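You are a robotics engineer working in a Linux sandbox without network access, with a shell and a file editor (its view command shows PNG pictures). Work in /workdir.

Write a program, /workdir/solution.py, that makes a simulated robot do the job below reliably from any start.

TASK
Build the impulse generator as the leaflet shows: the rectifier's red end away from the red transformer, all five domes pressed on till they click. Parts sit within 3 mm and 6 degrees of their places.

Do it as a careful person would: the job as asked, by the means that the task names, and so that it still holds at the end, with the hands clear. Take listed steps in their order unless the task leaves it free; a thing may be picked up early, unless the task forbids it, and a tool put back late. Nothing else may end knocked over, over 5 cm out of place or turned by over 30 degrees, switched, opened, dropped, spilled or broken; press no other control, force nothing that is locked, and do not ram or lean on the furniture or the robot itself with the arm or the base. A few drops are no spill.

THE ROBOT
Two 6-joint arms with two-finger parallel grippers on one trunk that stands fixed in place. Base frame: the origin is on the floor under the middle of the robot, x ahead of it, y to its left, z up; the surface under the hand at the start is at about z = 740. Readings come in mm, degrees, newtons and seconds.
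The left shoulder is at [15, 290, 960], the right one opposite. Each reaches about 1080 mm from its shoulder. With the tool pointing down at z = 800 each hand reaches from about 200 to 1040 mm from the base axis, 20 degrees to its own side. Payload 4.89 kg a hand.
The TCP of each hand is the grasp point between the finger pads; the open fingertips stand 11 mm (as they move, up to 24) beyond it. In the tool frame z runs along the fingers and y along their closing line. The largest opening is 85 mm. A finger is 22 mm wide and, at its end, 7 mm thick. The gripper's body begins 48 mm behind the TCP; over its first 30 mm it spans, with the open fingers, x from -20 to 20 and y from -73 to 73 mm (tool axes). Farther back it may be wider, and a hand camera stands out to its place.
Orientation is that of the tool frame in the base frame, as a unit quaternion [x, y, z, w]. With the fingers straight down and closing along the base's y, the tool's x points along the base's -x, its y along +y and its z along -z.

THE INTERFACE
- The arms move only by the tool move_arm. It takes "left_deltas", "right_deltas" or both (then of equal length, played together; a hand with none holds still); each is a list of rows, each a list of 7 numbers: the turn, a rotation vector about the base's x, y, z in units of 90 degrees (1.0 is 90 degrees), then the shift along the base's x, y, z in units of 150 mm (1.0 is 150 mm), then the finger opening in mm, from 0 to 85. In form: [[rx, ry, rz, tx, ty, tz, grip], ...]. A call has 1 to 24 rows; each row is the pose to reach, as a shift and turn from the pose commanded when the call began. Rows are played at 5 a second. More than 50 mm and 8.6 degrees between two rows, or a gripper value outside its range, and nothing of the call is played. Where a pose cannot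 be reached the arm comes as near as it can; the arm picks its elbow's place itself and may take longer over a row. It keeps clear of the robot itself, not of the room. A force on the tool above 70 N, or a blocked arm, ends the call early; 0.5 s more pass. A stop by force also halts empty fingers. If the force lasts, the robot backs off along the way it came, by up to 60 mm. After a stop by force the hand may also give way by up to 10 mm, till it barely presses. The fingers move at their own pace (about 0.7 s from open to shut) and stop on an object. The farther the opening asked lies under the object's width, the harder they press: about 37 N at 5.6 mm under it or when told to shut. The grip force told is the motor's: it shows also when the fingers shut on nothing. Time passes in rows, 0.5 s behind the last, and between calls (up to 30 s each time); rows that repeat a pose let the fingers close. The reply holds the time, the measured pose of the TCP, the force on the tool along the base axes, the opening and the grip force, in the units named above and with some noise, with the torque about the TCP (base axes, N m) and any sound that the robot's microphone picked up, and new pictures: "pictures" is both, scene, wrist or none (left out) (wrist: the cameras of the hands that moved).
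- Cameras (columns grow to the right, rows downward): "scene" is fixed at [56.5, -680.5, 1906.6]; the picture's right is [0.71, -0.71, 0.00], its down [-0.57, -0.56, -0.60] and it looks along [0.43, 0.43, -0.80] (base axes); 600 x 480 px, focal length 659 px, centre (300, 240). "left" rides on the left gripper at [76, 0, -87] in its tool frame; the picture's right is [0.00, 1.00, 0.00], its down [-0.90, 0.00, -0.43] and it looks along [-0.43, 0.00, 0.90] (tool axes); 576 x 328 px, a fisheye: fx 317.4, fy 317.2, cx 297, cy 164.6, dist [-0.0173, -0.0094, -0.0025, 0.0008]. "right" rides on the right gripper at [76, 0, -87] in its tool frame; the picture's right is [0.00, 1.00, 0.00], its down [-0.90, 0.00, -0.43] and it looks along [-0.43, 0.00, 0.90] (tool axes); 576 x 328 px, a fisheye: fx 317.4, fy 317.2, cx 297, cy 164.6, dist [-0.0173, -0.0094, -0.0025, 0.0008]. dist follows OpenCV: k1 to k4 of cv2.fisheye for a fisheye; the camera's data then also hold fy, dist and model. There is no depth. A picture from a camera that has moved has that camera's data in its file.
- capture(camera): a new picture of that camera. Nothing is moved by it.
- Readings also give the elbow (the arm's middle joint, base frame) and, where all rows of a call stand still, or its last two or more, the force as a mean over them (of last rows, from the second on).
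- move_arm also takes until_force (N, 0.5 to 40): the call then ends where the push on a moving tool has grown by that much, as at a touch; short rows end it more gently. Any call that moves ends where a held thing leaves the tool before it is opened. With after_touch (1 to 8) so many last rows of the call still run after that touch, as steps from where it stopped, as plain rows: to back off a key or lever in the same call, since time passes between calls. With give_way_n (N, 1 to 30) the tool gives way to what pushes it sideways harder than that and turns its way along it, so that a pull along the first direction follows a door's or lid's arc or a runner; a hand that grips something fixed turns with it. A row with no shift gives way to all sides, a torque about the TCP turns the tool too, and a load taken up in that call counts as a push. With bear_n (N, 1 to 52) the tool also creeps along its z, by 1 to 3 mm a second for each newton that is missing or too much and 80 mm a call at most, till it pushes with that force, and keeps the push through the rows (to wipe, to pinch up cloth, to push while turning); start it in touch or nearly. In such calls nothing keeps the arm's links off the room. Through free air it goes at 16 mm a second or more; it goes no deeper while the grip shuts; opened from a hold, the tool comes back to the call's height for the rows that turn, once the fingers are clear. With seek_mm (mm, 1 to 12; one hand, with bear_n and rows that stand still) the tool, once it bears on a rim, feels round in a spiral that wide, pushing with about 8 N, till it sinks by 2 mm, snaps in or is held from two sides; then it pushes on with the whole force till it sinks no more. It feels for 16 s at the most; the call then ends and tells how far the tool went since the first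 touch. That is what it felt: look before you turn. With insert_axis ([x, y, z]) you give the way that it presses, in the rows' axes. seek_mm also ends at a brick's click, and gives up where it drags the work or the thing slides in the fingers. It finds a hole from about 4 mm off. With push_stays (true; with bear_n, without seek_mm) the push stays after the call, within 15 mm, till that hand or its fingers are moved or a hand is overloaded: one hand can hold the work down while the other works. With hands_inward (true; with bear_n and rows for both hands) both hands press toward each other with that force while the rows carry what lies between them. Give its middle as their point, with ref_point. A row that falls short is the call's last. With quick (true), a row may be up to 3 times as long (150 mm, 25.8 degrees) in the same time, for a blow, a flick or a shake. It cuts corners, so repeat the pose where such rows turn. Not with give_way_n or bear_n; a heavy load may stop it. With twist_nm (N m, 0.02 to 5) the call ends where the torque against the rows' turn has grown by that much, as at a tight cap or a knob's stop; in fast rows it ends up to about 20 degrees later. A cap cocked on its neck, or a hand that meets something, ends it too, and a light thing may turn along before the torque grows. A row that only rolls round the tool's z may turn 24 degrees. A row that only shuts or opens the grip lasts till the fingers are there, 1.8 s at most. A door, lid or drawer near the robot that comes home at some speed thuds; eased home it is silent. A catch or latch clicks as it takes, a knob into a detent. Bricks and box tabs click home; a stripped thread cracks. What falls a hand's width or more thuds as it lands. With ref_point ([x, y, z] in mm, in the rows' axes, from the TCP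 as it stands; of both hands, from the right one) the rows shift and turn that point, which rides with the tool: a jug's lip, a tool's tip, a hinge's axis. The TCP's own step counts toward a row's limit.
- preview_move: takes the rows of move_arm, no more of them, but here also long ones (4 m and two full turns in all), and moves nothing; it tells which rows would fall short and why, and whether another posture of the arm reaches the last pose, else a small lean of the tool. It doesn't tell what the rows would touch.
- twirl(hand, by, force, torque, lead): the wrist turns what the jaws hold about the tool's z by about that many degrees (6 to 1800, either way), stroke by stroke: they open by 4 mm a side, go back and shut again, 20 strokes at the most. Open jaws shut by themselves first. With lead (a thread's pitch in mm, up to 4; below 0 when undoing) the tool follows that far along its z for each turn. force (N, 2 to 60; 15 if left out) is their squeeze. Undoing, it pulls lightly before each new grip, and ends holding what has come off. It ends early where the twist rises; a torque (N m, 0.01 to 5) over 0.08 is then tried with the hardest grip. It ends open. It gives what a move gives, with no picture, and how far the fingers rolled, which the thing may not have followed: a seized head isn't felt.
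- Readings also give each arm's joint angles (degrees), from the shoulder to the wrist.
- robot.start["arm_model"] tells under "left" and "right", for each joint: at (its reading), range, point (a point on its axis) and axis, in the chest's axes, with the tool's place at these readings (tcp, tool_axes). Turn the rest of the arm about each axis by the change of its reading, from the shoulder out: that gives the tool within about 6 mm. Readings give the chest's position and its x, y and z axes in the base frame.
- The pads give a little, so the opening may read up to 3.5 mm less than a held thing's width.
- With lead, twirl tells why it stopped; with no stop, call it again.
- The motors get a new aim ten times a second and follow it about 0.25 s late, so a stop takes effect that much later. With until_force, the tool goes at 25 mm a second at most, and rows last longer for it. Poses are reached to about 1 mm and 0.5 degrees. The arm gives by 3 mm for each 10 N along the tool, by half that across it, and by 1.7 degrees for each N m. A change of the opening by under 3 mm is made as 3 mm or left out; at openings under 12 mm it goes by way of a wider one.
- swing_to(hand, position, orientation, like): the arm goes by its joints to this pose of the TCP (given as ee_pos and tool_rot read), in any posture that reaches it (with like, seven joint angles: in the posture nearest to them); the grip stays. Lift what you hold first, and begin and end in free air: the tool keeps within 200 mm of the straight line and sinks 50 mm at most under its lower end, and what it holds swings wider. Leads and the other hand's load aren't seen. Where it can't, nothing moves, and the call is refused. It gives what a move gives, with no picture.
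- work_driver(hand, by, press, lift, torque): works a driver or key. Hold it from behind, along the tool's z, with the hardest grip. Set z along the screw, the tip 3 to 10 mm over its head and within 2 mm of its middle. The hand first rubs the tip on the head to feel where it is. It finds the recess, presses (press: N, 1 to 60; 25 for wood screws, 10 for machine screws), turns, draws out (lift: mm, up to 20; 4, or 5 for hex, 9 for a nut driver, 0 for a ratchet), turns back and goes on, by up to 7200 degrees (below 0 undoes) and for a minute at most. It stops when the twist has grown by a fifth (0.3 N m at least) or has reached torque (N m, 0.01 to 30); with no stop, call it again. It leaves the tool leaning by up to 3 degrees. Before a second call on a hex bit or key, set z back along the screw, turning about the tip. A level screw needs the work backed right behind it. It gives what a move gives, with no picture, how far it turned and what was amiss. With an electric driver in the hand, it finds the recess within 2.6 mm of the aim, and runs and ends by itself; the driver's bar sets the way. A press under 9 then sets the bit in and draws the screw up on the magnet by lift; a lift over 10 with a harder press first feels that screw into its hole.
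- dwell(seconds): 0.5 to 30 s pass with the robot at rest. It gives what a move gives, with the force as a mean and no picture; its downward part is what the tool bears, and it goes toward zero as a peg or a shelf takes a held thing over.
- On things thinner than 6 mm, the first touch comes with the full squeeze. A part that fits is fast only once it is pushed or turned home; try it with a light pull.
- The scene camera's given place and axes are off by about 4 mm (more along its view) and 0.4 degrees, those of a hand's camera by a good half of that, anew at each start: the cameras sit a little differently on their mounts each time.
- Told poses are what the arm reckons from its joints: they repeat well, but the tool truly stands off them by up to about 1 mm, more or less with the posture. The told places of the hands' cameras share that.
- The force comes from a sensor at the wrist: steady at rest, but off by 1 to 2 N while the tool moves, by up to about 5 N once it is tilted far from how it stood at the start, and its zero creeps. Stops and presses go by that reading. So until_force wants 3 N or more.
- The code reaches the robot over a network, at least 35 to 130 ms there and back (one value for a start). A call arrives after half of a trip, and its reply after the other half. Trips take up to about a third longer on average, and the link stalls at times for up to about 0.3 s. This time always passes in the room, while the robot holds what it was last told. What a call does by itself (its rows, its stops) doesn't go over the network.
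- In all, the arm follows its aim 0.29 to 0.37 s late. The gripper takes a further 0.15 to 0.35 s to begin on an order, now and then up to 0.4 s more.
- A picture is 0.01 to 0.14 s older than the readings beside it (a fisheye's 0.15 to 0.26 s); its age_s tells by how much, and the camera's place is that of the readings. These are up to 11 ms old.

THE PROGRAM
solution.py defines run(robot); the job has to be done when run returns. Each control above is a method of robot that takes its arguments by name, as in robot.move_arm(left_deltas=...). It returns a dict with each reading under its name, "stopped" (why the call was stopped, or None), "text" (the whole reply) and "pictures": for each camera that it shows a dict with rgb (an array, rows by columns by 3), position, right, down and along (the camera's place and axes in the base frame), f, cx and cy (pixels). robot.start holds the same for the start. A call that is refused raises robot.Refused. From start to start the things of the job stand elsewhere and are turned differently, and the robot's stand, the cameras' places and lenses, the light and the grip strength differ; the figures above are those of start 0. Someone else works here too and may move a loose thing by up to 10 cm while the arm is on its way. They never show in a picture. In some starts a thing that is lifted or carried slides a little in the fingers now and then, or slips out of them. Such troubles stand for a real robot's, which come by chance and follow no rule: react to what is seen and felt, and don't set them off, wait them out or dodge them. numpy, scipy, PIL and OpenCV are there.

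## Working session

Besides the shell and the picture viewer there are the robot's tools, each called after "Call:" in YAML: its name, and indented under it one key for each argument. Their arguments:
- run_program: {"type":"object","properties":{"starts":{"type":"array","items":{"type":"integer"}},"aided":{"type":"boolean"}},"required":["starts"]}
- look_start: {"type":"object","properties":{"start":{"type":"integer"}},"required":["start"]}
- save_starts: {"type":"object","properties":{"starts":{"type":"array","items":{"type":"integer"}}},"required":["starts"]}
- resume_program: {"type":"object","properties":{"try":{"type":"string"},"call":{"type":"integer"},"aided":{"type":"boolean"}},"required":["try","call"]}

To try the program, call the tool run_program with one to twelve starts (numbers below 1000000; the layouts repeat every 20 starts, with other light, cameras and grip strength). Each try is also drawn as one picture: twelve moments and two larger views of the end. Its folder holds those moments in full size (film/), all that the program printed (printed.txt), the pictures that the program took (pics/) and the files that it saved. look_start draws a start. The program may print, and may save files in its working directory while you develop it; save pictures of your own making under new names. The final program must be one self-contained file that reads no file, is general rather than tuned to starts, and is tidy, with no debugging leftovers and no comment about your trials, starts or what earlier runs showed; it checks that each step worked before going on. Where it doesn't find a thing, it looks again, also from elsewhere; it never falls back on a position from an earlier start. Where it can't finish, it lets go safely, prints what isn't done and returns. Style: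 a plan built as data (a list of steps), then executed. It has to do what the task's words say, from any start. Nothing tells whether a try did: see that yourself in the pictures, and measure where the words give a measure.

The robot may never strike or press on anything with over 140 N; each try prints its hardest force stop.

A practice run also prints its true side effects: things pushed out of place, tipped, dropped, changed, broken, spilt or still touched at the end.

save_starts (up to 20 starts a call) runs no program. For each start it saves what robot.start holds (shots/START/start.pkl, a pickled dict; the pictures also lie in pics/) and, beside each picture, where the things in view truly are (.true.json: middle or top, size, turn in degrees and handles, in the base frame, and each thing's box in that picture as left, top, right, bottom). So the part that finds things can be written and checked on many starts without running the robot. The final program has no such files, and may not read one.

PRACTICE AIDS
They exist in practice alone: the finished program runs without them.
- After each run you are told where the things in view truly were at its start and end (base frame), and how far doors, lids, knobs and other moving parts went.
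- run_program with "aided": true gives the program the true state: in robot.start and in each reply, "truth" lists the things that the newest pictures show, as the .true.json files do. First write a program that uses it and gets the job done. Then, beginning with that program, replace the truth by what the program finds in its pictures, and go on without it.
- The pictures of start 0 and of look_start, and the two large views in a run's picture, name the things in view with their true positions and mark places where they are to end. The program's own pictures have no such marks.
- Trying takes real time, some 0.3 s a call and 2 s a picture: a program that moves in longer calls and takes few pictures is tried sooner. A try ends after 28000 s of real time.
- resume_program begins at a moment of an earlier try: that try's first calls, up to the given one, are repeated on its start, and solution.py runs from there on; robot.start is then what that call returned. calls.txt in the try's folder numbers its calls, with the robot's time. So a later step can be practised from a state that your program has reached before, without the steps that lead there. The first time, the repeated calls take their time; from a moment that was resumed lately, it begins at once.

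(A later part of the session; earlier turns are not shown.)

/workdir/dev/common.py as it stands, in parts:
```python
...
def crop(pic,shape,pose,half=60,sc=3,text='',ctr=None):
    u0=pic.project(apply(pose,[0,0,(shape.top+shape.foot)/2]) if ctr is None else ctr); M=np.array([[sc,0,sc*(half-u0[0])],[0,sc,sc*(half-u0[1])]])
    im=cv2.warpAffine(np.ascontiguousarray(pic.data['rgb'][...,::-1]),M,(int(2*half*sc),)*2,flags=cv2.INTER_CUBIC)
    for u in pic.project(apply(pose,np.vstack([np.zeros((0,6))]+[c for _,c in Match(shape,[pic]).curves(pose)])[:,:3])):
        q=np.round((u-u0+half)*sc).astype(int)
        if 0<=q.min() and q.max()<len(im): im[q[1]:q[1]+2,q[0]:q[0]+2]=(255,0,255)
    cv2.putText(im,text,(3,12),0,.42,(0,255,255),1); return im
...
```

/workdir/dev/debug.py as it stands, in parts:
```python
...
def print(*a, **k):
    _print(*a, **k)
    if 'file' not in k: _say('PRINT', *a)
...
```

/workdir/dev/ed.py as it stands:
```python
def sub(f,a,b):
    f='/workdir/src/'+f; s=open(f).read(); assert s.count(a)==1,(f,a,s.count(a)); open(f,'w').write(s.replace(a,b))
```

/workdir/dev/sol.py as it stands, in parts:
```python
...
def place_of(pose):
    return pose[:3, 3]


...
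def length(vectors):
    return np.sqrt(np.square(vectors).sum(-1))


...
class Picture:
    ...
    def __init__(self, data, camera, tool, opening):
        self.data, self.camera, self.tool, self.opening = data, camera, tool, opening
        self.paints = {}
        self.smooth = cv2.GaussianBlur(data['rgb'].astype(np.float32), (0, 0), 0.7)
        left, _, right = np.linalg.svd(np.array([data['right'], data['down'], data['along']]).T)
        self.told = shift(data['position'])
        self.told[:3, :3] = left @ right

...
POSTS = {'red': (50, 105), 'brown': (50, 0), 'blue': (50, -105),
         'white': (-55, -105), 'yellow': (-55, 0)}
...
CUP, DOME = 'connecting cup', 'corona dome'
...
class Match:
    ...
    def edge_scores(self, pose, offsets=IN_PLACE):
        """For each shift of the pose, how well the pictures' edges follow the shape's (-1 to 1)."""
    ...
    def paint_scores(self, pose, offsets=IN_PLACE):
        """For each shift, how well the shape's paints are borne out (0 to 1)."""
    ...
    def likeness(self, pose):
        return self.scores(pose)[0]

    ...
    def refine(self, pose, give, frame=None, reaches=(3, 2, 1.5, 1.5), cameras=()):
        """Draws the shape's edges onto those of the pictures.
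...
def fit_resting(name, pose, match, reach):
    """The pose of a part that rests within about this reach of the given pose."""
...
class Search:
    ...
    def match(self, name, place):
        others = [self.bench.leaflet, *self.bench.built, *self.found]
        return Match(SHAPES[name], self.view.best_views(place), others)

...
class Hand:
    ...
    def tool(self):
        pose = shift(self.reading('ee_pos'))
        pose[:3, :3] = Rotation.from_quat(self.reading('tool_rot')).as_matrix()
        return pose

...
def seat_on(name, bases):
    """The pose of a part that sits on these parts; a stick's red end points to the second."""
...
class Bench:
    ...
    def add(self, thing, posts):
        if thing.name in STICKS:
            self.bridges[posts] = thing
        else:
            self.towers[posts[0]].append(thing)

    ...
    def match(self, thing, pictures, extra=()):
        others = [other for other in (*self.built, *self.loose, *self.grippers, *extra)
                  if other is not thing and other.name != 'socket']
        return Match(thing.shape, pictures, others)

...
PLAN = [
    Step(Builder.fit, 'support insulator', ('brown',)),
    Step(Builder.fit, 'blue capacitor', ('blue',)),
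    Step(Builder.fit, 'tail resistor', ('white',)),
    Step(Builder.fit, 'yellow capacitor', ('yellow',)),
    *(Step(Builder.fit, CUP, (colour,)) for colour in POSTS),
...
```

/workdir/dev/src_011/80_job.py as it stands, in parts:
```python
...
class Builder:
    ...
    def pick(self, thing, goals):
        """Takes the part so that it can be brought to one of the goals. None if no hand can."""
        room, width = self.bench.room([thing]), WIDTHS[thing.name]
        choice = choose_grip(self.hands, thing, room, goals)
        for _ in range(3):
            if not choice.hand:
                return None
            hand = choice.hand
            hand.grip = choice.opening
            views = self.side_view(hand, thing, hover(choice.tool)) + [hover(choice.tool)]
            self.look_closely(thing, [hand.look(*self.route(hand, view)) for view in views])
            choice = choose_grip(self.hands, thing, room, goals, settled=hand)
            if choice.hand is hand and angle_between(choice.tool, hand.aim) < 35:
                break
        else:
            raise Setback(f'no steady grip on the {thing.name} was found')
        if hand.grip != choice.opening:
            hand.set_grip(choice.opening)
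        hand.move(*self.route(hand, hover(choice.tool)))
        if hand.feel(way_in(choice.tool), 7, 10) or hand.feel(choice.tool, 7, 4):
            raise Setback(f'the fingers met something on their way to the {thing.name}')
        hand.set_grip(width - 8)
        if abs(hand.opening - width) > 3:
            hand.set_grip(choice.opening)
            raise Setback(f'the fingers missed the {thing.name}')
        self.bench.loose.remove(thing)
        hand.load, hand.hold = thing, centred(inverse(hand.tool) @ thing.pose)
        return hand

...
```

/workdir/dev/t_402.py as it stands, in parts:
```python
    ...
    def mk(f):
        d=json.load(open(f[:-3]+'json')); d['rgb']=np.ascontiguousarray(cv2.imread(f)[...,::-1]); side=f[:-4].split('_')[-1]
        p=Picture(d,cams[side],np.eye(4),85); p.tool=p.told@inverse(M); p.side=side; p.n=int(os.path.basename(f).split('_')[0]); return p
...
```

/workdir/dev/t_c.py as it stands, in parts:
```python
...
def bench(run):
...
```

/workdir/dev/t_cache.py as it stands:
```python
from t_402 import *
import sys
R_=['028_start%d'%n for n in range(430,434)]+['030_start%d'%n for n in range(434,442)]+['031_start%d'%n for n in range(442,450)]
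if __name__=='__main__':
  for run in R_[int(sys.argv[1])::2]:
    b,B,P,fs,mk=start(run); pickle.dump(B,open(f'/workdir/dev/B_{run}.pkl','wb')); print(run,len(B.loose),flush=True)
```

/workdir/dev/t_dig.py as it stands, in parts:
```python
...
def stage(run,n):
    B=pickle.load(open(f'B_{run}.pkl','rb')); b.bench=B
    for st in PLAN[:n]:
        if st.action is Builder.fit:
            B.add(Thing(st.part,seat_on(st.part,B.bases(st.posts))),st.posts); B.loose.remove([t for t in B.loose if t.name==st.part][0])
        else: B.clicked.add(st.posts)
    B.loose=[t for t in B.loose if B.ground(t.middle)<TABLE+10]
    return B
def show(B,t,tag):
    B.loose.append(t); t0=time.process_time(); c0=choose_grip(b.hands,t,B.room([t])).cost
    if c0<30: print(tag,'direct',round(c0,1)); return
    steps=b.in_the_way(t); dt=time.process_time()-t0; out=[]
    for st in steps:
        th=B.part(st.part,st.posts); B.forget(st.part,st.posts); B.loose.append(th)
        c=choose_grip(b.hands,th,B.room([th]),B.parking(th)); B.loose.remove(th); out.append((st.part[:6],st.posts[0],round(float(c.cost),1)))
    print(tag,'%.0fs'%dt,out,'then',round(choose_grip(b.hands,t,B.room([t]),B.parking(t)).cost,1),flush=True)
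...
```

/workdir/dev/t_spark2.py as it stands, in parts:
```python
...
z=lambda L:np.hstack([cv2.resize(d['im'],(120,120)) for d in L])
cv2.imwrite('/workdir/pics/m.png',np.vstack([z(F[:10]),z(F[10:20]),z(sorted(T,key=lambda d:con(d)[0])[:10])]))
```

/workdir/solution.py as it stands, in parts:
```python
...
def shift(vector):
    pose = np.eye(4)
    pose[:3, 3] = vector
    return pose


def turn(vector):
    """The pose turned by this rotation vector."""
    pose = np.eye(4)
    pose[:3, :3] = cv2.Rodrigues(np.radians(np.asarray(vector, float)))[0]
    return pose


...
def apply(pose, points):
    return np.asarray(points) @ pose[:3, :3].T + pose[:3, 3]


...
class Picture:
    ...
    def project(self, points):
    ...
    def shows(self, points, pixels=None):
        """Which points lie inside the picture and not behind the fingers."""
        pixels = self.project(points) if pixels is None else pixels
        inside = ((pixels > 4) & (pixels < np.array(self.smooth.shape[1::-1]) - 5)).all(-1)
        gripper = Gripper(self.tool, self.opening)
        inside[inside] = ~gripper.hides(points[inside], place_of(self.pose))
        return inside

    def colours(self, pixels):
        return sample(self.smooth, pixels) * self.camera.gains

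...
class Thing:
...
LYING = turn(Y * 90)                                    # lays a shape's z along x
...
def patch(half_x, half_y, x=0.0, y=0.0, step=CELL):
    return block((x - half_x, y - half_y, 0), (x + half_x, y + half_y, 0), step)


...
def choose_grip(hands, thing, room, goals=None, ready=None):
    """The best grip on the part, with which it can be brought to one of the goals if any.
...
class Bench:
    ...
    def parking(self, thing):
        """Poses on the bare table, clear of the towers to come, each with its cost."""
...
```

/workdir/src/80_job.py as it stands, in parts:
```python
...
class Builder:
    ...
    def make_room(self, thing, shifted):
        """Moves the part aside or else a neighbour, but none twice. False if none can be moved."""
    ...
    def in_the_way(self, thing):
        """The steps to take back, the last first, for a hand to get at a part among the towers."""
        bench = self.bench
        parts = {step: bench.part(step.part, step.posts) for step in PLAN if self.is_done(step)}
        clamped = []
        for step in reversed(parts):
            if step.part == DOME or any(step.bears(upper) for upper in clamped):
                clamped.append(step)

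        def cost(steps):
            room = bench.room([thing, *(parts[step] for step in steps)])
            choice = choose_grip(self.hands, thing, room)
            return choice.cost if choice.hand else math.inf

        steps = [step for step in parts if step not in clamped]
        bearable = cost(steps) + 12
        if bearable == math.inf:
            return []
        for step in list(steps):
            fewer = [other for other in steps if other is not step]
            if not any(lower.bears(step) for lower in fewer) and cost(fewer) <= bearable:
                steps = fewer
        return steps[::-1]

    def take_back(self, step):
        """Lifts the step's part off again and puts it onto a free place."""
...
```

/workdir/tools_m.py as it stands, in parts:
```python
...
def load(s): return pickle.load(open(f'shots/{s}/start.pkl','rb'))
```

Call:
run_program:
  starts: [3002,3007]
  aided: true

```text
start 3002: the program ran to its end; ended at 2111 s after 875 calls; force stops 0; side effects: none; picture: runs/035_start3002/film.png
truly, at the start (base frame, mm): support insulator middle [504.0, 311.0, 787.0], turned 62.0 degrees; blue capacitor middle [546.0, 224.0, 787.0], turned -112.0 degrees; tail resistor middle [434.0, 206.0, 787.0], turned 126.0 degrees; yellow capacitor middle [740.0, 367.0, 787.0], turned 41.0 degrees; connecting cup middle [443.0, -43.0, 757.0], turned 25.0 degrees; connecting cup middle [543.0, 146.0, 757.0], turned 143.0 degrees; connecting cup middle [691.0, 267.0, 757.0], turned -93.0 degrees; connecting cup middle [772.0, 206.0, 757.0], turned -53.0 degrees; connecting cup middle [433.0, 295.0, 757.0], turned -6.0 degrees; rectifier stick middle [582.0, -233.0, 763.0], turned 137.0 degrees; green resistor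 middle [421.0, -250.0, 749.0], turned 77.0 degrees; spark gap tube middle [509.0, -141.0, 763.0], turned -31.0 degrees; orange resistor middle [658.0, -478.0, 749.0], turned -84.0 degrees; corona dome middle [875.0, -417.0, 752.0], turned -32.0 degrees; corona dome middle [497.0, -449.0, 752.0], turned 172.0 degrees; corona dome middle [799.0, -433.0, 752.0], turned -127.0 degrees
truly, at the end (base frame, mm): support insulator middle [645.0, -90.0, 807.0], turned 2.0 degrees; blue capacitor middle [645.0, -195.0, 807.0], turned -179.0 degrees; tail resistor middle [540.0, -195.0, 807.0], turned 89.0 degrees; yellow capacitor middle [540.0, -90.0, 807.0], turned 1.0 degrees; connecting cup middle [645.0, 15.0, 862.0], turned -1.0 degrees; connecting cup middle [540.0, -196.0, 862.0], turned 90.0 degrees; connecting cup middle [540.0, -90.0, 862.0], turned -90.0 degrees; connecting cup middle [645.0, -90.0, 862.0], turned -89.0 degrees; connecting cup middle [645.0, -195.0, 862.0], turned -90.0 degrees; rectifier stick middle [645.0, -38.0, 864.0], turned -90.0 degrees; green resistor middle [645.0, -142.0, 864.0], turned 90.0 degrees; spark gap tube middle [593.0, -196.0, 864.0], turned 0.0 degrees; orange resistor middle [540.0, -143.0, 864.0], turned -90.0 degrees; corona dome middle [540.0, -90.0, 883.0], turned -112.0 degrees; corona dome middle [645.0, -90.0, 883.0], turned -98.0 degrees; corona dome middle [540.0, -196.0, 883.0], turned -66.0 degrees
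fit the orange resistor at white and yellow: injected drop
BACK fit the spark gap tube at blue and white cpu 279
BACK fit the green resistor at brown and blue cpu 284
BACK fit the connecting cup at blue cpu 288
fit the orange resistor at white and yellow: the orange resistor cannot be gripped
BACK fit the spark gap tube at blue and white cpu 419
BACK fit the green resistor at brown and blue cpu 423
BACK fit the connecting cup at white cpu 427
BACK fit the connecting cup at blue cpu 429
The impulse generator is built.
calls 875 time 2110.7

start 3007: the program ran to its end; ended at 2661 s after 1076 calls; force stops 0; side effects: none; picture: runs/035_start3007/film.png
truly, at the start (base frame, mm): support insulator middle [568.0, 271.0, 787.0], turned 155.0 degrees; blue capacitor middle [768.0, 475.0, 787.0], turned -128.0 degrees; tail resistor middle [575.0, 469.0, 787.0], turned -24.0 degrees; yellow capacitor middle [480.0, 489.0, 787.0], turned -76.0 degrees; connecting cup middle [760.0, 306.0, 757.0], turned -33.0 degrees; connecting cup middle [682.0, 268.0, 757.0], turned 74.0 degrees; connecting cup middle [444.0, 52.0, 757.0], turned 177.0 degrees; connecting cup middle [410.0, 304.0, 757.0], turned 144.0 degrees; connecting cup middle [512.0, 402.0, 757.0], turned 15.0 degrees; rectifier stick middle [649.0, -122.0, 749.0], turned 175.0 degrees; green resistor middle [558.0, -291.0, 749.0], turned 144.0 degrees; spark gap tube middle [721.0, 98.0, 749.0], turned -56.0 degrees; orange resistor middle [710.0, -264.0, 749.0], turned -180.0 degrees; corona dome middle [441.0, -137.0, 752.0], turned 16.0 degrees; corona dome middle [831.0, -275.0, 752.0], turned 81.0 degrees; corona dome middle [449.0, -208.0, 752.0], turned 170.0 degrees
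truly, at the end (base frame, mm): support insulator middle [645.0, 60.0, 807.0], turned 90.0 degrees; blue capacitor middle [645.0, -45.0, 807.0], turned -179.0 degrees; tail resistor middle [540.0, -45.0, 807.0], turned -90.0 degrees; yellow capacitor middle [540.0, 60.0, 807.0], turned -90.0 degrees; connecting cup middle [645.0, -45.0, 862.0], turned 1.0 degrees; connecting cup middle [540.0, -45.0, 862.0], turned -1.0 degrees; connecting cup middle [645.0, 60.0, 862.0], turned 180.0 degrees; connecting cup middle [540.0, 60.0, 862.0], turned 90.0 degrees; connecting cup middle [645.0, 164.0, 862.0], turned 0.0 degrees; rectifier stick middle [645.0, 112.0, 864.0], turned -90.0 degrees; green resistor middle [645.0, 7.0, 864.0], turned -90.0 degrees; spark gap tube middle [593.0, -46.0, 864.0], turned 180.0 degrees; orange resistor middle [541.0, 7.0, 864.0], turned -90.0 degrees; corona dome middle [645.0, 164.0, 883.0], turned 46.0 degrees; corona dome middle [540.0, 60.0, 883.0], turned 101.0 degrees; corona dome middle [645.0, -45.0, 883.0], turned -179.0 degrees
fit the support insulator at brown: the left arm was stopped: stopped in row 6 (left hand): the held thing left the tool; the commanded pose is now the measured one
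fit the tail resistor at white: the left arm was stopped: stopped in row 18 (left hand): the held thing left the tool; the commanded pose is now the measured one
fit the connecting cup at blue: the left arm was stopped: stopped in row 14 (left hand): the held thing left the tool; the commanded pose is now the measured one
fit the rectifier stick at red and brown: the left arm was stopped: stopped in row 16 (left hand): the held thing left the tool; the commanded pose is now the measured one
fit the corona dome at red: injected drop
BACK fit the orange resistor at white and yellow cpu 765
BACK fit the spark gap tube at blue and white cpu 770
BACK fit the green resistor at brown and blue cpu 774
BACK fit the rectifier stick at red and brown cpu 778
BACK fit the connecting cup at yellow cpu 783
BACK fit the connecting cup at white cpu 785
BACK fit the connecting cup at blue cpu 786
BACK fit the connecting cup at brown cpu 788
fit the corona dome at blue: the right arm was stopped: stopped in row 5 (right hand): the held thing left the tool; the commanded pose is now the measured one
The impulse generator is built.
calls 1076 time 2660.7
```

```bash
cd /workdir; grep -n -A14 "BACK fit the connecting cup at blue" runs/035_start3002/log.txt | cut -c1-190; sed -n '/def clear_the_way/,/def fetch/p' src/80_job.py; ps aux --sort=-%cpu | head -4 | cut -c1-150
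```

```text
113:[419 1009s] PRINT BACK fit the connecting cup at blue cpu 288
114-[422 1016s]   close connecting cup [ 645.7 -194.7  861.6] moved 0.9 like 0.68 err [ 0.7  1.3 -0.4] yaw 1.2 tilt 0.0/0
115-[426 1025s]   picked connecting cup by right [ 646.  -194.8  872.8] yaw 10 off 0 open 41.6 hold [ 0.3 -0.  28.2]
116-[430 1039s]   hold connecting cup shift [-0.1  0.4 -0.2] turn [-0. -0. -0.] like 0.72 open 41.6 err [ 0.6  1.1 -0.2] yaw 1.2 tilt 0.1/0 | before err [ 0.7  0.6 -0.4] yaw 1.2 tilt 0.1/0
117-[434 1045s]    touch [ 0.2 -0.1 44.9] from goal, F [-0.5  0.9  1.7] open 41.6
118-[435 1046s]   lower connecting cup -> True at [490.4 191.9 768. ] yaw 40 off 0 part [490.1 192.1 757. ]
119-[438 1051s]   no grip for orange resistor
120-[440 1062s]   close connecting cup [490.1 191.6 757. ] moved 0.5 like 0.69 err [0.1 0.6 0. ] yaw 0.1 tilt 0.0/0
121-[444 1072s]   picked connecting cup by right [490.  191.6 767.9] yaw 40 off 0 open 41.6 hold [-0.2  0.  27.9]
122-[448 1086s]   hold connecting cup shift [-0.2  0.6 -0.1] turn [ 0.  0. -0.] like 0.70 open 41.6 err [0.9 0.6 0.4] yaw 0.2 tilt 0.4/0 | before err [ 0.8 -0.   0.3] yaw 0.2 tilt 0.4/0
123-[452 1093s]    touch [-0.2  0.  12.4] from goal, F [-1.5  1.   1.7] open 41.6
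124-[453 1094s]   lower connecting cup -> True at [ 645.4 -195.3  872.4] yaw 11 off 0 part [ 645.6 -194.7  861.6]
125-[456 1098s]   sits True off seat [ 0.1 -0.3  0. ] like 0.68 err [ 0.7  1.  -0.4] yaw 1.0 tilt 0.0/0
126-[461 1112s]   close green resistor [608.2 183.  749. ] moved 2.8 like 0.63 err [ 0.2 -0.   0. ] yaw 0.3 tilt 0.0/18
127-[465 1123s]   picked green resistor by left [608.1 183.1 765.6] yaw 0 off 0 open 18.0 hold [-0.1  0.  16.6]
--
161:[585 1427s] PRINT BACK fit the connecting cup at blue cpu 429
162-[588 1438s]   close connecting cup [ 645.3 -195.3  861.6] moved 0.4 like 0.69 err [ 0.3  0.7 -0.4] yaw -0.3 tilt 0.0/0
163-[592 1446s]   picked connecting cup by left [ 645.4 -196.   872.6] yaw -40 off 0 open 42.0 hold [ 0.5  0.  28. ]
164-[596 1459s]   hold connecting cup shift [-0.2  0.2 -0.1] turn [ 0. -0. -0.] like 0.72 open 42.0 err [ 0.6  0.1 -0.1] yaw 0.0 tilt 0.0/0 | before err [ 0.3 -0.  -0.2] yaw 0.0 tilt 0.0/0
165-[600 1465s]    touch [ 0.1 -0.2 44.7] from goal, F [-0.6 -0.9  0.8] open 42.0
166-[601 1466s]   lower connecting cup -> True at [702.9 215.9 767.9] yaw -11 off 0 part [702.7 216.1 757. ]
167-[609 1493s]   close orange resistor [ 610.3 -181.8  763. ] moved 0.7 like 0.68 err [0.3 0.2 0. ] yaw -1.0 tilt 0.0/18
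168-[613 1516s]   picked orange resistor by right [ 604.  -222.7  782.8] yaw 81 off 24 open 17.2 hold [-29.8  -0.   34.9]
169-[617 1532s]   hold orange resistor shift [-0.5  0.4  0.6] turn [ 0. -0.  0.] like 0.42 open 17.2 err [-0.2  0.4  0.5] yaw 0.2 tilt 0.1/18 | before err [-0.6 -0.3  0.8] yaw 0.2 tilt 0.1/1
170-[621 1539s]    touch [-0.   0.1 44.9] from goal, F [-0.3  2.3  2.8] open 17.2
171-[622 1540s]   lower orange resistor -> True at [560.1 230.7 769.1] yaw 30 off 24 part [596.4 252.  749. ]
172-[627 1549s]   close connecting cup [489.8 191.4 757. ] moved 0.8 like 0.71 err [-0.2  0.4  0. ] yaw 0.7 tilt 0.0/0
173-[631 1559s]   picked connecting cup by right [490.2 191.3 768. ] yaw 40 off 0 open 41.6 hold [ 0.3  0.  28. ]
174-[635 1573s]   hold connecting cup shift [-0.2  0.4 -0.1] turn [-0. -0. -0.] like 0.70 open 41.6 err [0.7 1.  0.1] yaw -0.1 tilt 0.1/0 | before err [0.6 0.6 0. ] yaw -0.1 tilt 0.1/0
175-[639 1580s]    touch [ 0.1  0.  12.6] from goal, F [-1.1  0.6  2.3] open 41.6
    def clear_the_way(self):
        """Moves the parts that the towers would stand on or shut in."""
        bench, towers = self.bench, self.bench.finished_towers()

        def cost(thing, extra=()):
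            return choose_grip(self.hands, thing, bench.room([thing], extra)).cost

        site = Room([tower.hull for tower in towers])
        near = [thing for thing in bench.loose if site.tree.query(thing.middle)[0] < 110]
        blocking = [thing for thing in near if site.load_gap(thing) < 10
                    or cost(thing, towers) > min(cost(thing) + 2, 8)]
        shifted = []
        for thing in sorted(blocking, key=cost):
            for _ in range(4):
                if thing in shifted or not self.make_room(thing, shifted):
                    break
            if thing not in shifted:
                for step in self.in_the_way(thing):
                    self.take_back(step)
                self.make_room(thing, shifted)

    def fetch(self, name, goals):
USER       PID %CPU %MEM    VSZ   RSS TTY      STAT START   TIME COMMAND
root      6511  0.5  0.0      0     0 ?        I    Jan03   2:38 [kdamond.0]
root         1  0.4  0.3  65956 13552 ?        S<Ll Jan03   5:28 /process_api --firecracker-init --addr 0.0.0.0:2024 --max-ws-buffer-size 32768 --bloc
```

```bash
cd /workdir/dev; python - <<'E'
from ed import sub
sub('80_job.py','''            for _ in range(4):
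                if thing in shifted or not self.make_room(thing, shifted):
                    break
            if thing not in shifted:
                for step in self.in_the_way(thing):
                    self.take_back(step)
                self.make_room(thing, shifted)
''','''            for _ in range(6):
                if thing in shifted or not (self.make_room(thing, shifted) or self.uncover(thing)):
                    break
''')
sub('80_job.py','''    def clear_the_way(self):
''','''    def uncover(self, thing):
        """Takes back the steps that shut the part in. False if there are none."""
        steps = self.in_the_way(thing)
        for step in steps:
            self.take_back(step)
        return bool(steps)

    def clear_the_way(self):
''')
sub('80_job.py','''            choice = choose_grip(self.hands, thing, room)
''','''            choice = choose_grip(self.hands, thing, room, goals)
''')
sub('80_job.py','''        bench = self.bench
        parts = {step''','''        bench, goals = self.bench, self.bench.parking(thing)
        parts = {step''')
E
cd ..; bash dev/mk.sh final; python dev/lint.py; awk 'length>100' src/*.py; grep -c "development only" solution.py; cp solution.py dev/final_j.py; cp -r src dev/src_036; cd dev; timeout 150 python - <<'E'
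import sys; sys.argv=['','0']
from t_dig import *
B=stage('031_start442',12); show(B,Thing('orange resistor',shift((610.3,-181.8,763))@turn(Z*81)@LYING),'3002')
E
```

```text
unused globals set()
unused methods set()
unused attrs set()
0
3002 108s [('spark ', 'blue', 0.1), ('green ', 'brown', 0.4), ('connec', 'yellow', 0.1), ('connec', 'white', 0.1), ('connec', 'blue', 0.1)] then 15.3
```

Call:
run_program:
  starts: [467,468,469,471,472,473]

```text
start 467: the program ran to its end; ended at 1590 s after 621 calls; force stops 0; side effects: none; picture: runs/036_start467/film.png
truly, at the start (base frame, mm): support insulator middle [568.0, 271.0, 787.0], turned 155.0 degrees; blue capacitor middle [768.0, 475.0, 787.0], turned -128.0 degrees; tail resistor middle [575.0, 469.0, 787.0], turned -24.0 degrees; yellow capacitor middle [480.0, 489.0, 787.0], turned -76.0 degrees; connecting cup middle [760.0, 306.0, 757.0], turned -33.0 degrees; connecting cup middle [682.0, 268.0, 757.0], turned 74.0 degrees; connecting cup middle [444.0, 52.0, 757.0], turned 177.0 degrees; connecting cup middle [410.0, 304.0, 757.0], turned 144.0 degrees; connecting cup middle [512.0, 402.0, 757.0], turned 15.0 degrees; rectifier stick middle [649.0, -122.0, 749.0], turned 175.0 degrees; green resistor middle [558.0, -291.0, 749.0], turned 144.0 degrees; spark gap tube middle [721.0, 98.0, 749.0], turned -56.0 degrees; orange resistor middle [710.0, -264.0, 749.0], turned -180.0 degrees; corona dome middle [441.0, -137.0, 752.0], turned 16.0 degrees; corona dome middle [831.0, -275.0, 752.0], turned 81.0 degrees; corona dome middle [449.0, -208.0, 752.0], turned 170.0 degrees
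truly, at the end (base frame, mm): support insulator middle [645.0, 60.0, 807.0], turned 1.0 degrees; blue capacitor middle [645.0, -45.0, 807.0], turned 180.0 degrees; tail resistor middle [540.0, -45.0, 807.0], turned -91.0 degrees; yellow capacitor middle [540.0, 60.0, 807.0], turned -89.0 degrees; connecting cup middle [540.0, 60.0, 862.0], turned 1.0 degrees; connecting cup middle [540.0, -45.0, 862.0], turned -1.0 degrees; connecting cup middle [645.0, 60.0, 862.0], turned -179.0 degrees; connecting cup middle [645.0, -45.0, 862.0], turned 91.0 degrees; connecting cup middle [645.0, 165.0, 862.0], turned 0.0 degrees; rectifier stick middle [646.0, 113.0, 864.0], turned -90.0 degrees; green resistor middle [645.0, 8.0, 864.0], turned -90.0 degrees; spark gap tube middle [594.0, -46.0, 864.0], turned 180.0 degrees; orange resistor middle [541.0, 7.0, 864.0], turned -90.0 degrees; corona dome middle [645.0, 60.0, 883.0], turned 46.0 degrees; corona dome middle [540.0, 60.0, 883.0], turned 102.0 degrees; corona dome middle [645.0, -45.0, 883.0], turned -180.0 degrees
fit the support insulator at brown: the left arm was stopped: stopped in row 8 (left hand): the held thing left the tool; the commanded pose is now the measured one
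fit the blue capacitor at blue: the left arm was stopped: stopped in row 6 (left hand): the held thing left the tool; the commanded pose is now the measured one
fit the connecting cup at brown: the left arm was stopped: stopped in row 5 (left hand): the held thing left the tool; the commanded pose is now the measured one
The impulse generator is built.

start 468: the program ran to its end; ended at 1173 s after 496 calls; force stops 0; side effects: none; picture: runs/036_start468/film.png
truly, at the start (base frame, mm): support insulator middle [808.0, 218.0, 787.0], turned -57.0 degrees; blue capacitor middle [554.0, 287.0, 787.0], turned -159.0 degrees; tail resistor middle [500.0, 113.0, 787.0], turned -55.0 degrees; yellow capacitor middle [446.0, -32.0, 787.0], turned -105.0 degrees; connecting cup middle [786.0, 145.0, 757.0], turned -109.0 degrees; connecting cup middle [703.0, 146.0, 757.0], turned -128.0 degrees; connecting cup middle [425.0, 125.0, 757.0], turned 28.0 degrees; connecting cup middle [706.0, 72.0, 757.0], turned 13.0 degrees; connecting cup middle [603.0, 159.0, 757.0], turned 148.0 degrees; rectifier stick middle [678.0, -562.0, 749.0], turned 165.0 degrees; green resistor middle [557.0, -206.0, 763.0], turned -175.0 degrees; spark gap tube middle [759.0, -125.0, 749.0], turned 94.0 degrees; orange resistor middle [419.0, -218.0, 749.0], turned 125.0 degrees; corona dome middle [854.0, -446.0, 752.0], turned -35.0 degrees; corona dome middle [506.0, -330.0, 752.0], turned 8.0 degrees; corona dome middle [380.0, -469.0, 752.0], turned 104.0 degrees
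truly, at the end (base frame, mm): support insulator middle [645.0, -140.0, 807.0], turned -89.0 degrees; blue capacitor middle [645.0, -245.0, 807.0], turned 180.0 degrees; tail resistor middle [540.0, -245.0, 807.0], turned -88.0 degrees; yellow capacitor middle [540.0, -140.0, 807.0], turned -89.0 degrees; connecting cup middle [540.0, -140.0, 862.0], turned -89.0 degrees; connecting cup middle [540.0, -245.0, 862.0], turned -180.0 degrees; connecting cup middle [645.0, -35.0, 862.0], turned 1.0 degrees; connecting cup middle [645.0, -140.0, 862.0], turned 2.0 degrees; connecting cup middle [645.0, -245.0, 862.0], turned 91.0 degrees; rectifier stick middle [645.0, -88.0, 864.0], turned -90.0 degrees; green resistor middle [645.0, -193.0, 864.0], turned -90.0 degrees; spark gap tube middle [593.0, -246.0, 864.0], turned 0.0 degrees; orange resistor middle [540.0, -193.0, 864.0], turned 90.0 degrees; corona dome middle [645.0, -245.0, 883.0], turned 5.0 degrees; corona dome middle [540.0, -245.0, 883.0], turned 68.0 degrees; corona dome middle [540.0, -140.0, 883.0], turned 149.0 degrees
fit the corona dome at red: the right arm was stopped: stopped in row 5 (right hand): the held thing left the tool; the commanded pose is now the measured one
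The impulse generator is built.

start 469: the program ran to its end; ended at 1037 s after 468 calls; force stops 0; side effects: none; picture: runs/036_start469/film.png
truly, at the start (base frame, mm): support insulator middle [786.0, -137.0, 787.0], turned -105.0 degrees; blue capacitor middle [502.0, 259.0, 787.0], turned 41.0 degrees; tail resistor middle [766.0, 34.0, 787.0], turned -162.0 degrees; yellow capacitor middle [487.0, 170.0, 787.0], turned 141.0 degrees; connecting cup middle [469.0, -53.0, 757.0], turned 156.0 degrees; connecting cup middle [660.0, 103.0, 757.0], turned -161.0 degrees; connecting cup middle [469.0, 54.0, 757.0], turned -57.0 degrees; connecting cup middle [549.0, 90.0, 757.0], turned -87.0 degrees; connecting cup middle [609.0, 286.0, 757.0], turned -157.0 degrees; rectifier stick middle [715.0, -390.0, 766.0], turned -90.0 degrees; green resistor middle [713.0, -532.0, 749.0], turned -93.0 degrees; spark gap tube middle [539.0, -329.0, 749.0], turned -6.0 degrees; orange resistor middle [652.0, -237.0, 763.0], turned -104.0 degrees; corona dome middle [949.0, -486.0, 752.0], turned 22.0 degrees; corona dome middle [862.0, -378.0, 752.0], turned -39.0 degrees; corona dome middle [543.0, -459.0, 752.0], turned -56.0 degrees
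truly, at the end (base frame, mm): support insulator middle [695.0, -140.0, 807.0], turned -88.0 degrees; blue capacitor middle [695.0, -245.0, 807.0], turned -2.0 degrees; tail resistor middle [590.0, -245.0, 807.0], turned -179.0 degrees; yellow capacitor middle [590.0, -140.0, 807.0], turned 90.0 degrees; connecting cup middle [591.0, -140.0, 862.0], turned 180.0 degrees; connecting cup middle [590.0, -245.0, 862.0], turned -179.0 degrees; connecting cup middle [695.0, -140.0, 862.0], turned -91.0 degrees; connecting cup middle [695.0, -245.0, 862.0], turned -91.0 degrees; connecting cup middle [695.0, -35.0, 862.0], turned 180.0 degrees; rectifier stick middle [695.0, -87.0, 864.0], turned -90.0 degrees; green resistor middle [696.0, -193.0, 864.0], turned 90.0 degrees; spark gap tube middle [643.0, -245.0, 864.0], turned 0.0 degrees; orange resistor middle [590.0, -192.0, 864.0], turned -91.0 degrees; corona dome middle [591.0, -140.0, 883.0], turned 22.0 degrees; corona dome middle [590.0, -245.0, 883.0], turned -30.0 degrees; corona dome middle [695.0, -245.0, 883.0], turned 4.0 degrees
The impulse generator is built.

start 471: the program ran to its end; ended at 1181 s after 489 calls; force stops 0; side effects: none; picture: runs/036_start471/film.png
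truly, at the start (base frame, mm): support insulator middle [778.0, 104.0, 787.0], turned 158.0 degrees; blue capacitor middle [891.0, 422.0, 787.0], turned -25.0 degrees; tail resistor middle [646.0, 319.0, 787.0], turned -130.0 degrees; yellow capacitor middle [501.0, 152.0, 787.0], turned 145.0 degrees; connecting cup middle [548.0, 326.0, 757.0], turned -146.0 degrees; connecting cup middle [516.0, 428.0, 757.0], turned -159.0 degrees; connecting cup middle [475.0, 242.0, 757.0], turned 108.0 degrees; connecting cup middle [785.0, 355.0, 757.0], turned -168.0 degrees; connecting cup middle [644.0, 411.0, 757.0], turned 68.0 degrees; rectifier stick middle [771.0, -27.0, 753.0], turned 36.0 degrees; green resistor middle [586.0, 17.0, 763.0], turned -156.0 degrees; spark gap tube middle [755.0, -84.0, 758.0], turned 9.0 degrees; orange resistor middle [570.0, -343.0, 749.0], turned -24.0 degrees; corona dome middle [830.0, -303.0, 752.0], turned -57.0 degrees; corona dome middle [751.0, -299.0, 752.0], turned 151.0 degrees; corona dome middle [463.0, 32.0, 752.0], turned 138.0 degrees
truly, at the end (base frame, mm): support insulator middle [695.0, 60.0, 807.0], turned -179.0 degrees; blue capacitor middle [695.0, -45.0, 807.0], turned -89.0 degrees; tail resistor middle [590.0, -45.0, 807.0], turned -180.0 degrees; yellow capacitor middle [590.0, 60.0, 807.0], turned 179.0 degrees; connecting cup middle [695.0, -45.0, 862.0], turned -179.0 degrees; connecting cup middle [695.0, 165.0, 862.0], turned -180.0 degrees; connecting cup middle [695.0, 60.0, 862.0], turned 90.0 degrees; connecting cup middle [590.0, 60.0, 862.0], turned -178.0 degrees; connecting cup middle [590.0, -45.0, 862.0], turned 0.0 degrees; rectifier stick middle [696.0, 112.0, 864.0], turned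 -90.0 degrees; green resistor middle [696.0, 7.0, 864.0], turned -90.0 degrees; spark gap tube middle [644.0, -45.0, 864.0], turned 0.0 degrees; orange resistor middle [590.0, 7.0, 864.0], turned 90.0 degrees; corona dome middle [590.0, 60.0, 883.0], turned -16.0 degrees; corona dome middle [590.0, -45.0, 883.0], turned -149.0 degrees; corona dome middle [695.0, 165.0, 883.0], turned 164.0 degrees
fit the orange resistor at white and yellow: the fingers missed the orange resistor
The impulse generator is built.

start 472: the program ran to its end; ended at 1284 s after 552 calls; force stops 0; side effects: none; picture: runs/036_start472/film.png
truly, at the start (base frame, mm): support insulator middle [783.0, 51.0, 787.0], turned 34.0 degrees; blue capacitor middle [755.0, 259.0, 787.0], turned 171.0 degrees; tail resistor middle [833.0, 298.0, 787.0], turned 64.0 degrees; yellow capacitor middle [616.0, 388.0, 787.0], turned -178.0 degrees; connecting cup middle [590.0, 274.0, 757.0], turned -96.0 degrees; connecting cup middle [499.0, 245.0, 757.0], turned -12.0 degrees; connecting cup middle [683.0, 240.0, 757.0], turned -130.0 degrees; connecting cup middle [463.0, 9.0, 757.0], turned -44.0 degrees; connecting cup middle [512.0, 141.0, 757.0], turned -172.0 degrees; rectifier stick middle [568.0, -279.0, 749.0], turned -91.0 degrees; green resistor middle [601.0, -170.0, 749.0], turned -174.0 degrees; spark gap tube middle [664.0, -68.0, 763.0], turned 61.0 degrees; orange resistor middle [640.0, 21.0, 765.0], turned 179.0 degrees; corona dome middle [579.0, -374.0, 752.0], turned 132.0 degrees; corona dome middle [735.0, -342.0, 752.0], turned -108.0 degrees; corona dome middle [443.0, -146.0, 752.0], turned -46.0 degrees
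truly, at the end (base frame, mm): support insulator middle [695.0, 10.0, 807.0], turned 1.0 degrees; blue capacitor middle [695.0, -95.0, 807.0], turned 180.0 degrees; tail resistor middle [590.0, -95.0, 807.0], turned 0.0 degrees; yellow capacitor middle [590.0, 10.0, 807.0], turned 179.0 degrees; connecting cup middle [590.0, 9.0, 862.0], turned -91.0 degrees; connecting cup middle [695.0, 115.0, 862.0], turned 0.0 degrees; connecting cup middle [590.0, -95.0, 862.0], turned -180.0 degrees; connecting cup middle [695.0, -95.0, 862.0], turned -89.0 degrees; connecting cup middle [695.0, 10.0, 862.0], turned 180.0 degrees; rectifier stick middle [696.0, 62.0, 864.0], turned -90.0 degrees; green resistor middle [695.0, -43.0, 864.0], turned 90.0 degrees; spark gap tube middle [643.0, -96.0, 864.0], turned 0.0 degrees; orange resistor middle [590.0, -44.0, 864.0], turned 90.0 degrees; corona dome middle [695.0, 10.0, 883.0], turned -157.0 degrees; corona dome middle [590.0, 9.0, 883.0], turned -58.0 degrees; corona dome middle [695.0, 115.0, 883.0], turned -37.0 degrees
fit the connecting cup at red: the fingers met something on their way to the connecting cup
The impulse generator is built.

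start 473: the program ran to its end; ended at 1227 s after 530 calls; force stops 0; side effects: none; picture: runs/036_start473/film.png
truly, at the start (base frame, mm): support insulator middle [639.0, 284.0, 787.0], turned -94.0 degrees; blue capacitor middle [462.0, 263.0, 787.0], turned 46.0 degrees; tail resistor middle [805.0, 270.0, 787.0], turned 77.0 degrees; yellow capacitor middle [713.0, -27.0, 787.0], turned -81.0 degrees; connecting cup middle [551.0, 277.0, 757.0], turned 20.0 degrees; connecting cup middle [498.0, 88.0, 757.0], turned 159.0 degrees; connecting cup middle [437.0, -100.0, 757.0], turned 87.0 degrees; connecting cup middle [713.0, 203.0, 757.0], turned -41.0 degrees; connecting cup middle [606.0, 178.0, 757.0], turned 136.0 degrees; rectifier stick middle [466.0, -195.0, 753.0], turned -11.0 degrees; green resistor middle [517.0, -362.0, 753.0], turned 22.0 degrees; spark gap tube middle [704.0, -205.0, 758.0], turned -175.0 degrees; orange resistor middle [593.0, -460.0, 749.0], turned 3.0 degrees; corona dome middle [642.0, -523.0, 752.0], turned 146.0 degrees; corona dome middle [420.0, -275.0, 752.0], turned 89.0 degrees; corona dome middle [902.0, -431.0, 752.0], turned 50.0 degrees
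truly, at the end (base frame, mm): support insulator middle [645.0, -140.0, 807.0], turned -90.0 degrees; blue capacitor middle [645.0, -245.0, 807.0], turned 1.0 degrees; tail resistor middle [540.0, -245.0, 807.0], turned 0.0 degrees; yellow capacitor middle [540.0, -140.0, 807.0], turned -90.0 degrees; connecting cup middle [645.0, -140.0, 862.0], turned 1.0 degrees; connecting cup middle [645.0, -245.0, 862.0], turned 90.0 degrees; connecting cup middle [645.0, -35.0, 862.0], turned 89.0 degrees; connecting cup middle [540.0, -140.0, 862.0], turned -90.0 degrees; connecting cup middle [540.0, -245.0, 862.0], turned 90.0 degrees; rectifier stick middle [644.0, -86.0, 864.0], turned -90.0 degrees; green resistor middle [645.0, -192.0, 864.0], turned 91.0 degrees; spark gap tube middle [594.0, -246.0, 864.0], turned 180.0 degrees; orange resistor middle [541.0, -192.0, 864.0], turned 91.0 degrees; corona dome middle [645.0, -245.0, 883.0], turned -153.0 degrees; corona dome middle [645.0, -35.0, 883.0], turned 108.0 degrees; corona dome middle [540.0, -140.0, 883.0], turned -10.0 degrees
fit the corona dome at red: the corona dome does not sit as it should
fit the corona dome at brown: the corona dome does not sit as it should
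The impulse generator is built.
```

```bash
cd /workdir/dev; cat > t_473.py <<'E'
from t_c import *
ims=[]
for run in sys.argv[1:]:
    B,P=bench(run); fs,mk,cams=load(run)
    for k in cams: c=[p.camera for p in P if p.side==k][0]; cams[k].mount,cams[k].gains=c.mount,c.gains
    for st in PLAN[:13]: B.add(Thing(st.part,seat_on(st.part,B.bases(st.posts))),st.posts)
    out=[]
    for f in fs[60:]:
        d=json.load(open(f[:-3]+'json'))
        if not 1030<d['position'][2]<1075: continue
        p=mk(f)
        for c in POSTS:
            bases=B.bases((c,)); seat=seat_on(DOME,bases)
            if length(place_of(p.tool-seat)[:2])<9 and p.tool[2,3]>952:
                p.opening=56 if p.tool[2,3]>958 else 85
                t=Thing(DOME,seat); m=B.match(t,[p]); m.others=[o for o in m.others if o not in bases]
                qs=[m.refine(seat,(1,1,1,0,0,0),reaches=(2,1.5)),fit_resting(DOME,seat,m,1.5)]
                out.append((p.n,c[:3],round(p.tool[2,3]),[(round(float(m.likeness(q)),2),round(float(length(place_of(q-seat))),1)) for q in qs],round(float(m.edge_scores(qs[0])[0]),2),round(float(m.paint_scores(qs[0])[0]),2)))
                if run.endswith('473'): ims.append(crop(p,t.shape,qs[0],64,1,f'{p.n}'))
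    print(run,out,flush=True)
if ims: cv2.imwrite('/workdir/pics/m.png',cv2.resize(np.hstack(ims),None,fx=1.5,fy=1.5))
E
(OMP_NUM_THREADS=1 python t_473.py 036_start473 036_start472 036_start471 > g0.txt 2>&1 &); OMP_NUM_THREADS=1 python t_473.py 036_start467 036_start468 036_start469 > g1.txt 2>&1; sleep 6; cat g0.txt g1.txt
```

```text
036_start473 [(381, 'red', 966, [(0.59, 1.4), (0.59, 1.7)], 0.62, 0.57), (443, 'bro', 961, [(0.66, 1.5), (0.64, 2.2)], 0.7, 0.63), (505, 'blu', 962, [(0.75, 1.1), (0.75, 2.1)], 0.6, 0.93), (536, 'whi', 963, [(0.64, 1.5), (0.67, 2.2)], 0.59, 0.7), (569, 'yel', 962, [(0.69, 1.5), (0.7, 1.8)], 0.7, 0.67)]
036_start472 [(473, 'red', 966, [(0.8, 1.5), (0.81, 2.0)], 0.65, 0.98), (504, 'bro', 962, [(0.84, 1.4), (0.85, 1.9)], 0.71, 0.98), (534, 'blu', 963, [(0.91, 1.4), (0.91, 1.6)], 0.85, 0.98), (566, 'whi', 961, [(0.77, 1.2), (0.81, 1.2)], 0.6, 0.98), (595, 'yel', 961, [(0.74, 1.2), (0.79, 1.2)], 0.56, 0.98)]
036_start471 [(410, 'red', 967, [(0.79, 1.3), (0.8, 1.4)], 0.64, 0.98), (442, 'bro', 961, [(0.81, 0.6), (0.83, 2.5)], 0.68, 0.97), (471, 'blu', 961, [(0.8, 1.1), (0.81, 1.7)], 0.66, 0.97), (501, 'whi', 962, [(0.79, 1.2), (0.81, 1.8)], 0.64, 0.98), (532, 'yel', 961, [(0.8, 0.8), (0.82, 1.2)], 0.65, 0.98)]
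036_start467 [(545, 'red', 961, [(0.85, 1.3), (0.83, 2.0)], 0.74, 0.97), (575, 'bro', 961, [(0.84, 1.1), (0.84, 2.1)], 0.73, 0.98), (603, 'blu', 962, [(0.83, 1.7), (0.84, 2.1)], 0.71, 0.96), (634, 'whi', 964, [(0.84, 1.8), (0.84, 1.9)], 0.72, 0.98), (664, 'yel', 961, [(0.79, 1.2), (0.83, 1.8)], 0.64, 0.97)]
036_start468 [(419, 'red', 961, [(0.77, 0.8), (0.82, 2.3)], 0.6, 0.98), (452, 'bro', 960, [(0.86, 1.4), (0.86, 1.9)], 0.75, 0.98), (480, 'blu', 963, [(0.78, 1.4), (0.8, 2.1)], 0.62, 0.98), (510, 'whi', 961, [(0.78, 0.8), (0.78, 1.0)], 0.63, 0.98), (540, 'yel', 963, [(0.8, 0.7), (0.81, 0.9)], 0.66, 0.98)]
036_start469 [(382, 'red', 961, [(0.77, 0.7), (0.77, 0.7)], 0.6, 0.98), (412, 'bro', 962, [(0.79, 1.1), (0.78, 1.7)], 0.64, 0.97), (446, 'blu', 962, [(0.82, 1.6), (0.83, 1.9)], 0.69, 0.98), (476, 'whi', 961, [(0.76, 0.5), (0.77, 0.4)], 0.59, 0.98), (507, 'yel', 962, [(0.78, 1.7), (0.79, 2.3)], 0.62, 0.98)]
```

View /workdir/pics/m.png

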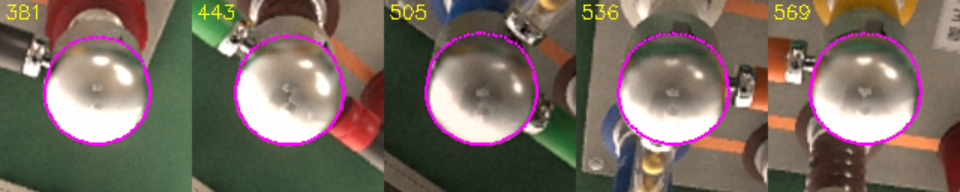

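```bash
cd /workdir; cmp solution.py dev/final_j.py && echo same; cd dev; cat > t_bal.py <<'E'
from t_c import *
out=[]
for f in sorted(os.listdir('cache')):
    run=f[:-4]; pl,tb,lf,rk,cs=pickle.load(open('cache/'+f,'rb')); fs,mk,cams=load(run)
    for k,c in cams.items(): c.mount,c.gains=cs[k]
    for p in (mk(fs[13]),mk(fs[16])):
        pts=apply(pl,patch(85,140,step=6)); pts=pts[p.shows(pts)]; col=p.colours(p.project(pts))+4
        t=np.median(col/col[:,1:2],axis=0); out.append((round(float(1-t.min()/t.max()),3),run[-3:],p.side[0],t[[0,2]].astype(float).round(2).tolist(),p.camera.gains[[0,2]].astype(float).round(2).tolist()))
out.sort(reverse=True); print(*out[:10],sep='\n'); print(len(out),np.median([o[0] for o in out]),np.median([o[3] for o in out],axis=0),np.std([o[3] for o in out],axis=0)); print([o for o in out if o[1]=='473'])
E
python t_bal.py
```

```text
same
(0.093, '434', 'r', [1.08, 0.98], [0.97, 1.09])
(0.077, '424', 'l', [1.04, 0.96], [0.93, 1.1])
(0.075, '444', 'r', [1.05, 0.97], [0.97, 1.07])
(0.072, '454', 'r', [1.05, 0.98], [1.0, 1.05])
(0.071, '444', 'l', [1.05, 0.97], [0.98, 1.06])
(0.07, '424', 'r', [1.04, 0.96], [0.93, 1.11])
(0.068, '467', 'r', [1.05, 0.97], [1.02, 0.97])
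(0.065, '432', 'r', [1.04, 0.98], [1.01, 1.05])
(0.063, '464', 'l', [1.04, 0.98], [1.01, 0.98])
(0.062, '441', 'r', [1.04, 0.98], [1.02, 1.05])
90 0.029 [1.01  0.985] [0.01758542 0.00819214]
[(0.016, '473', 'r', [1.0, 0.99], [0.9, 1.14]), (0.011, '473', 'l', [1.0, 0.99], [0.97, 1.09])]
```

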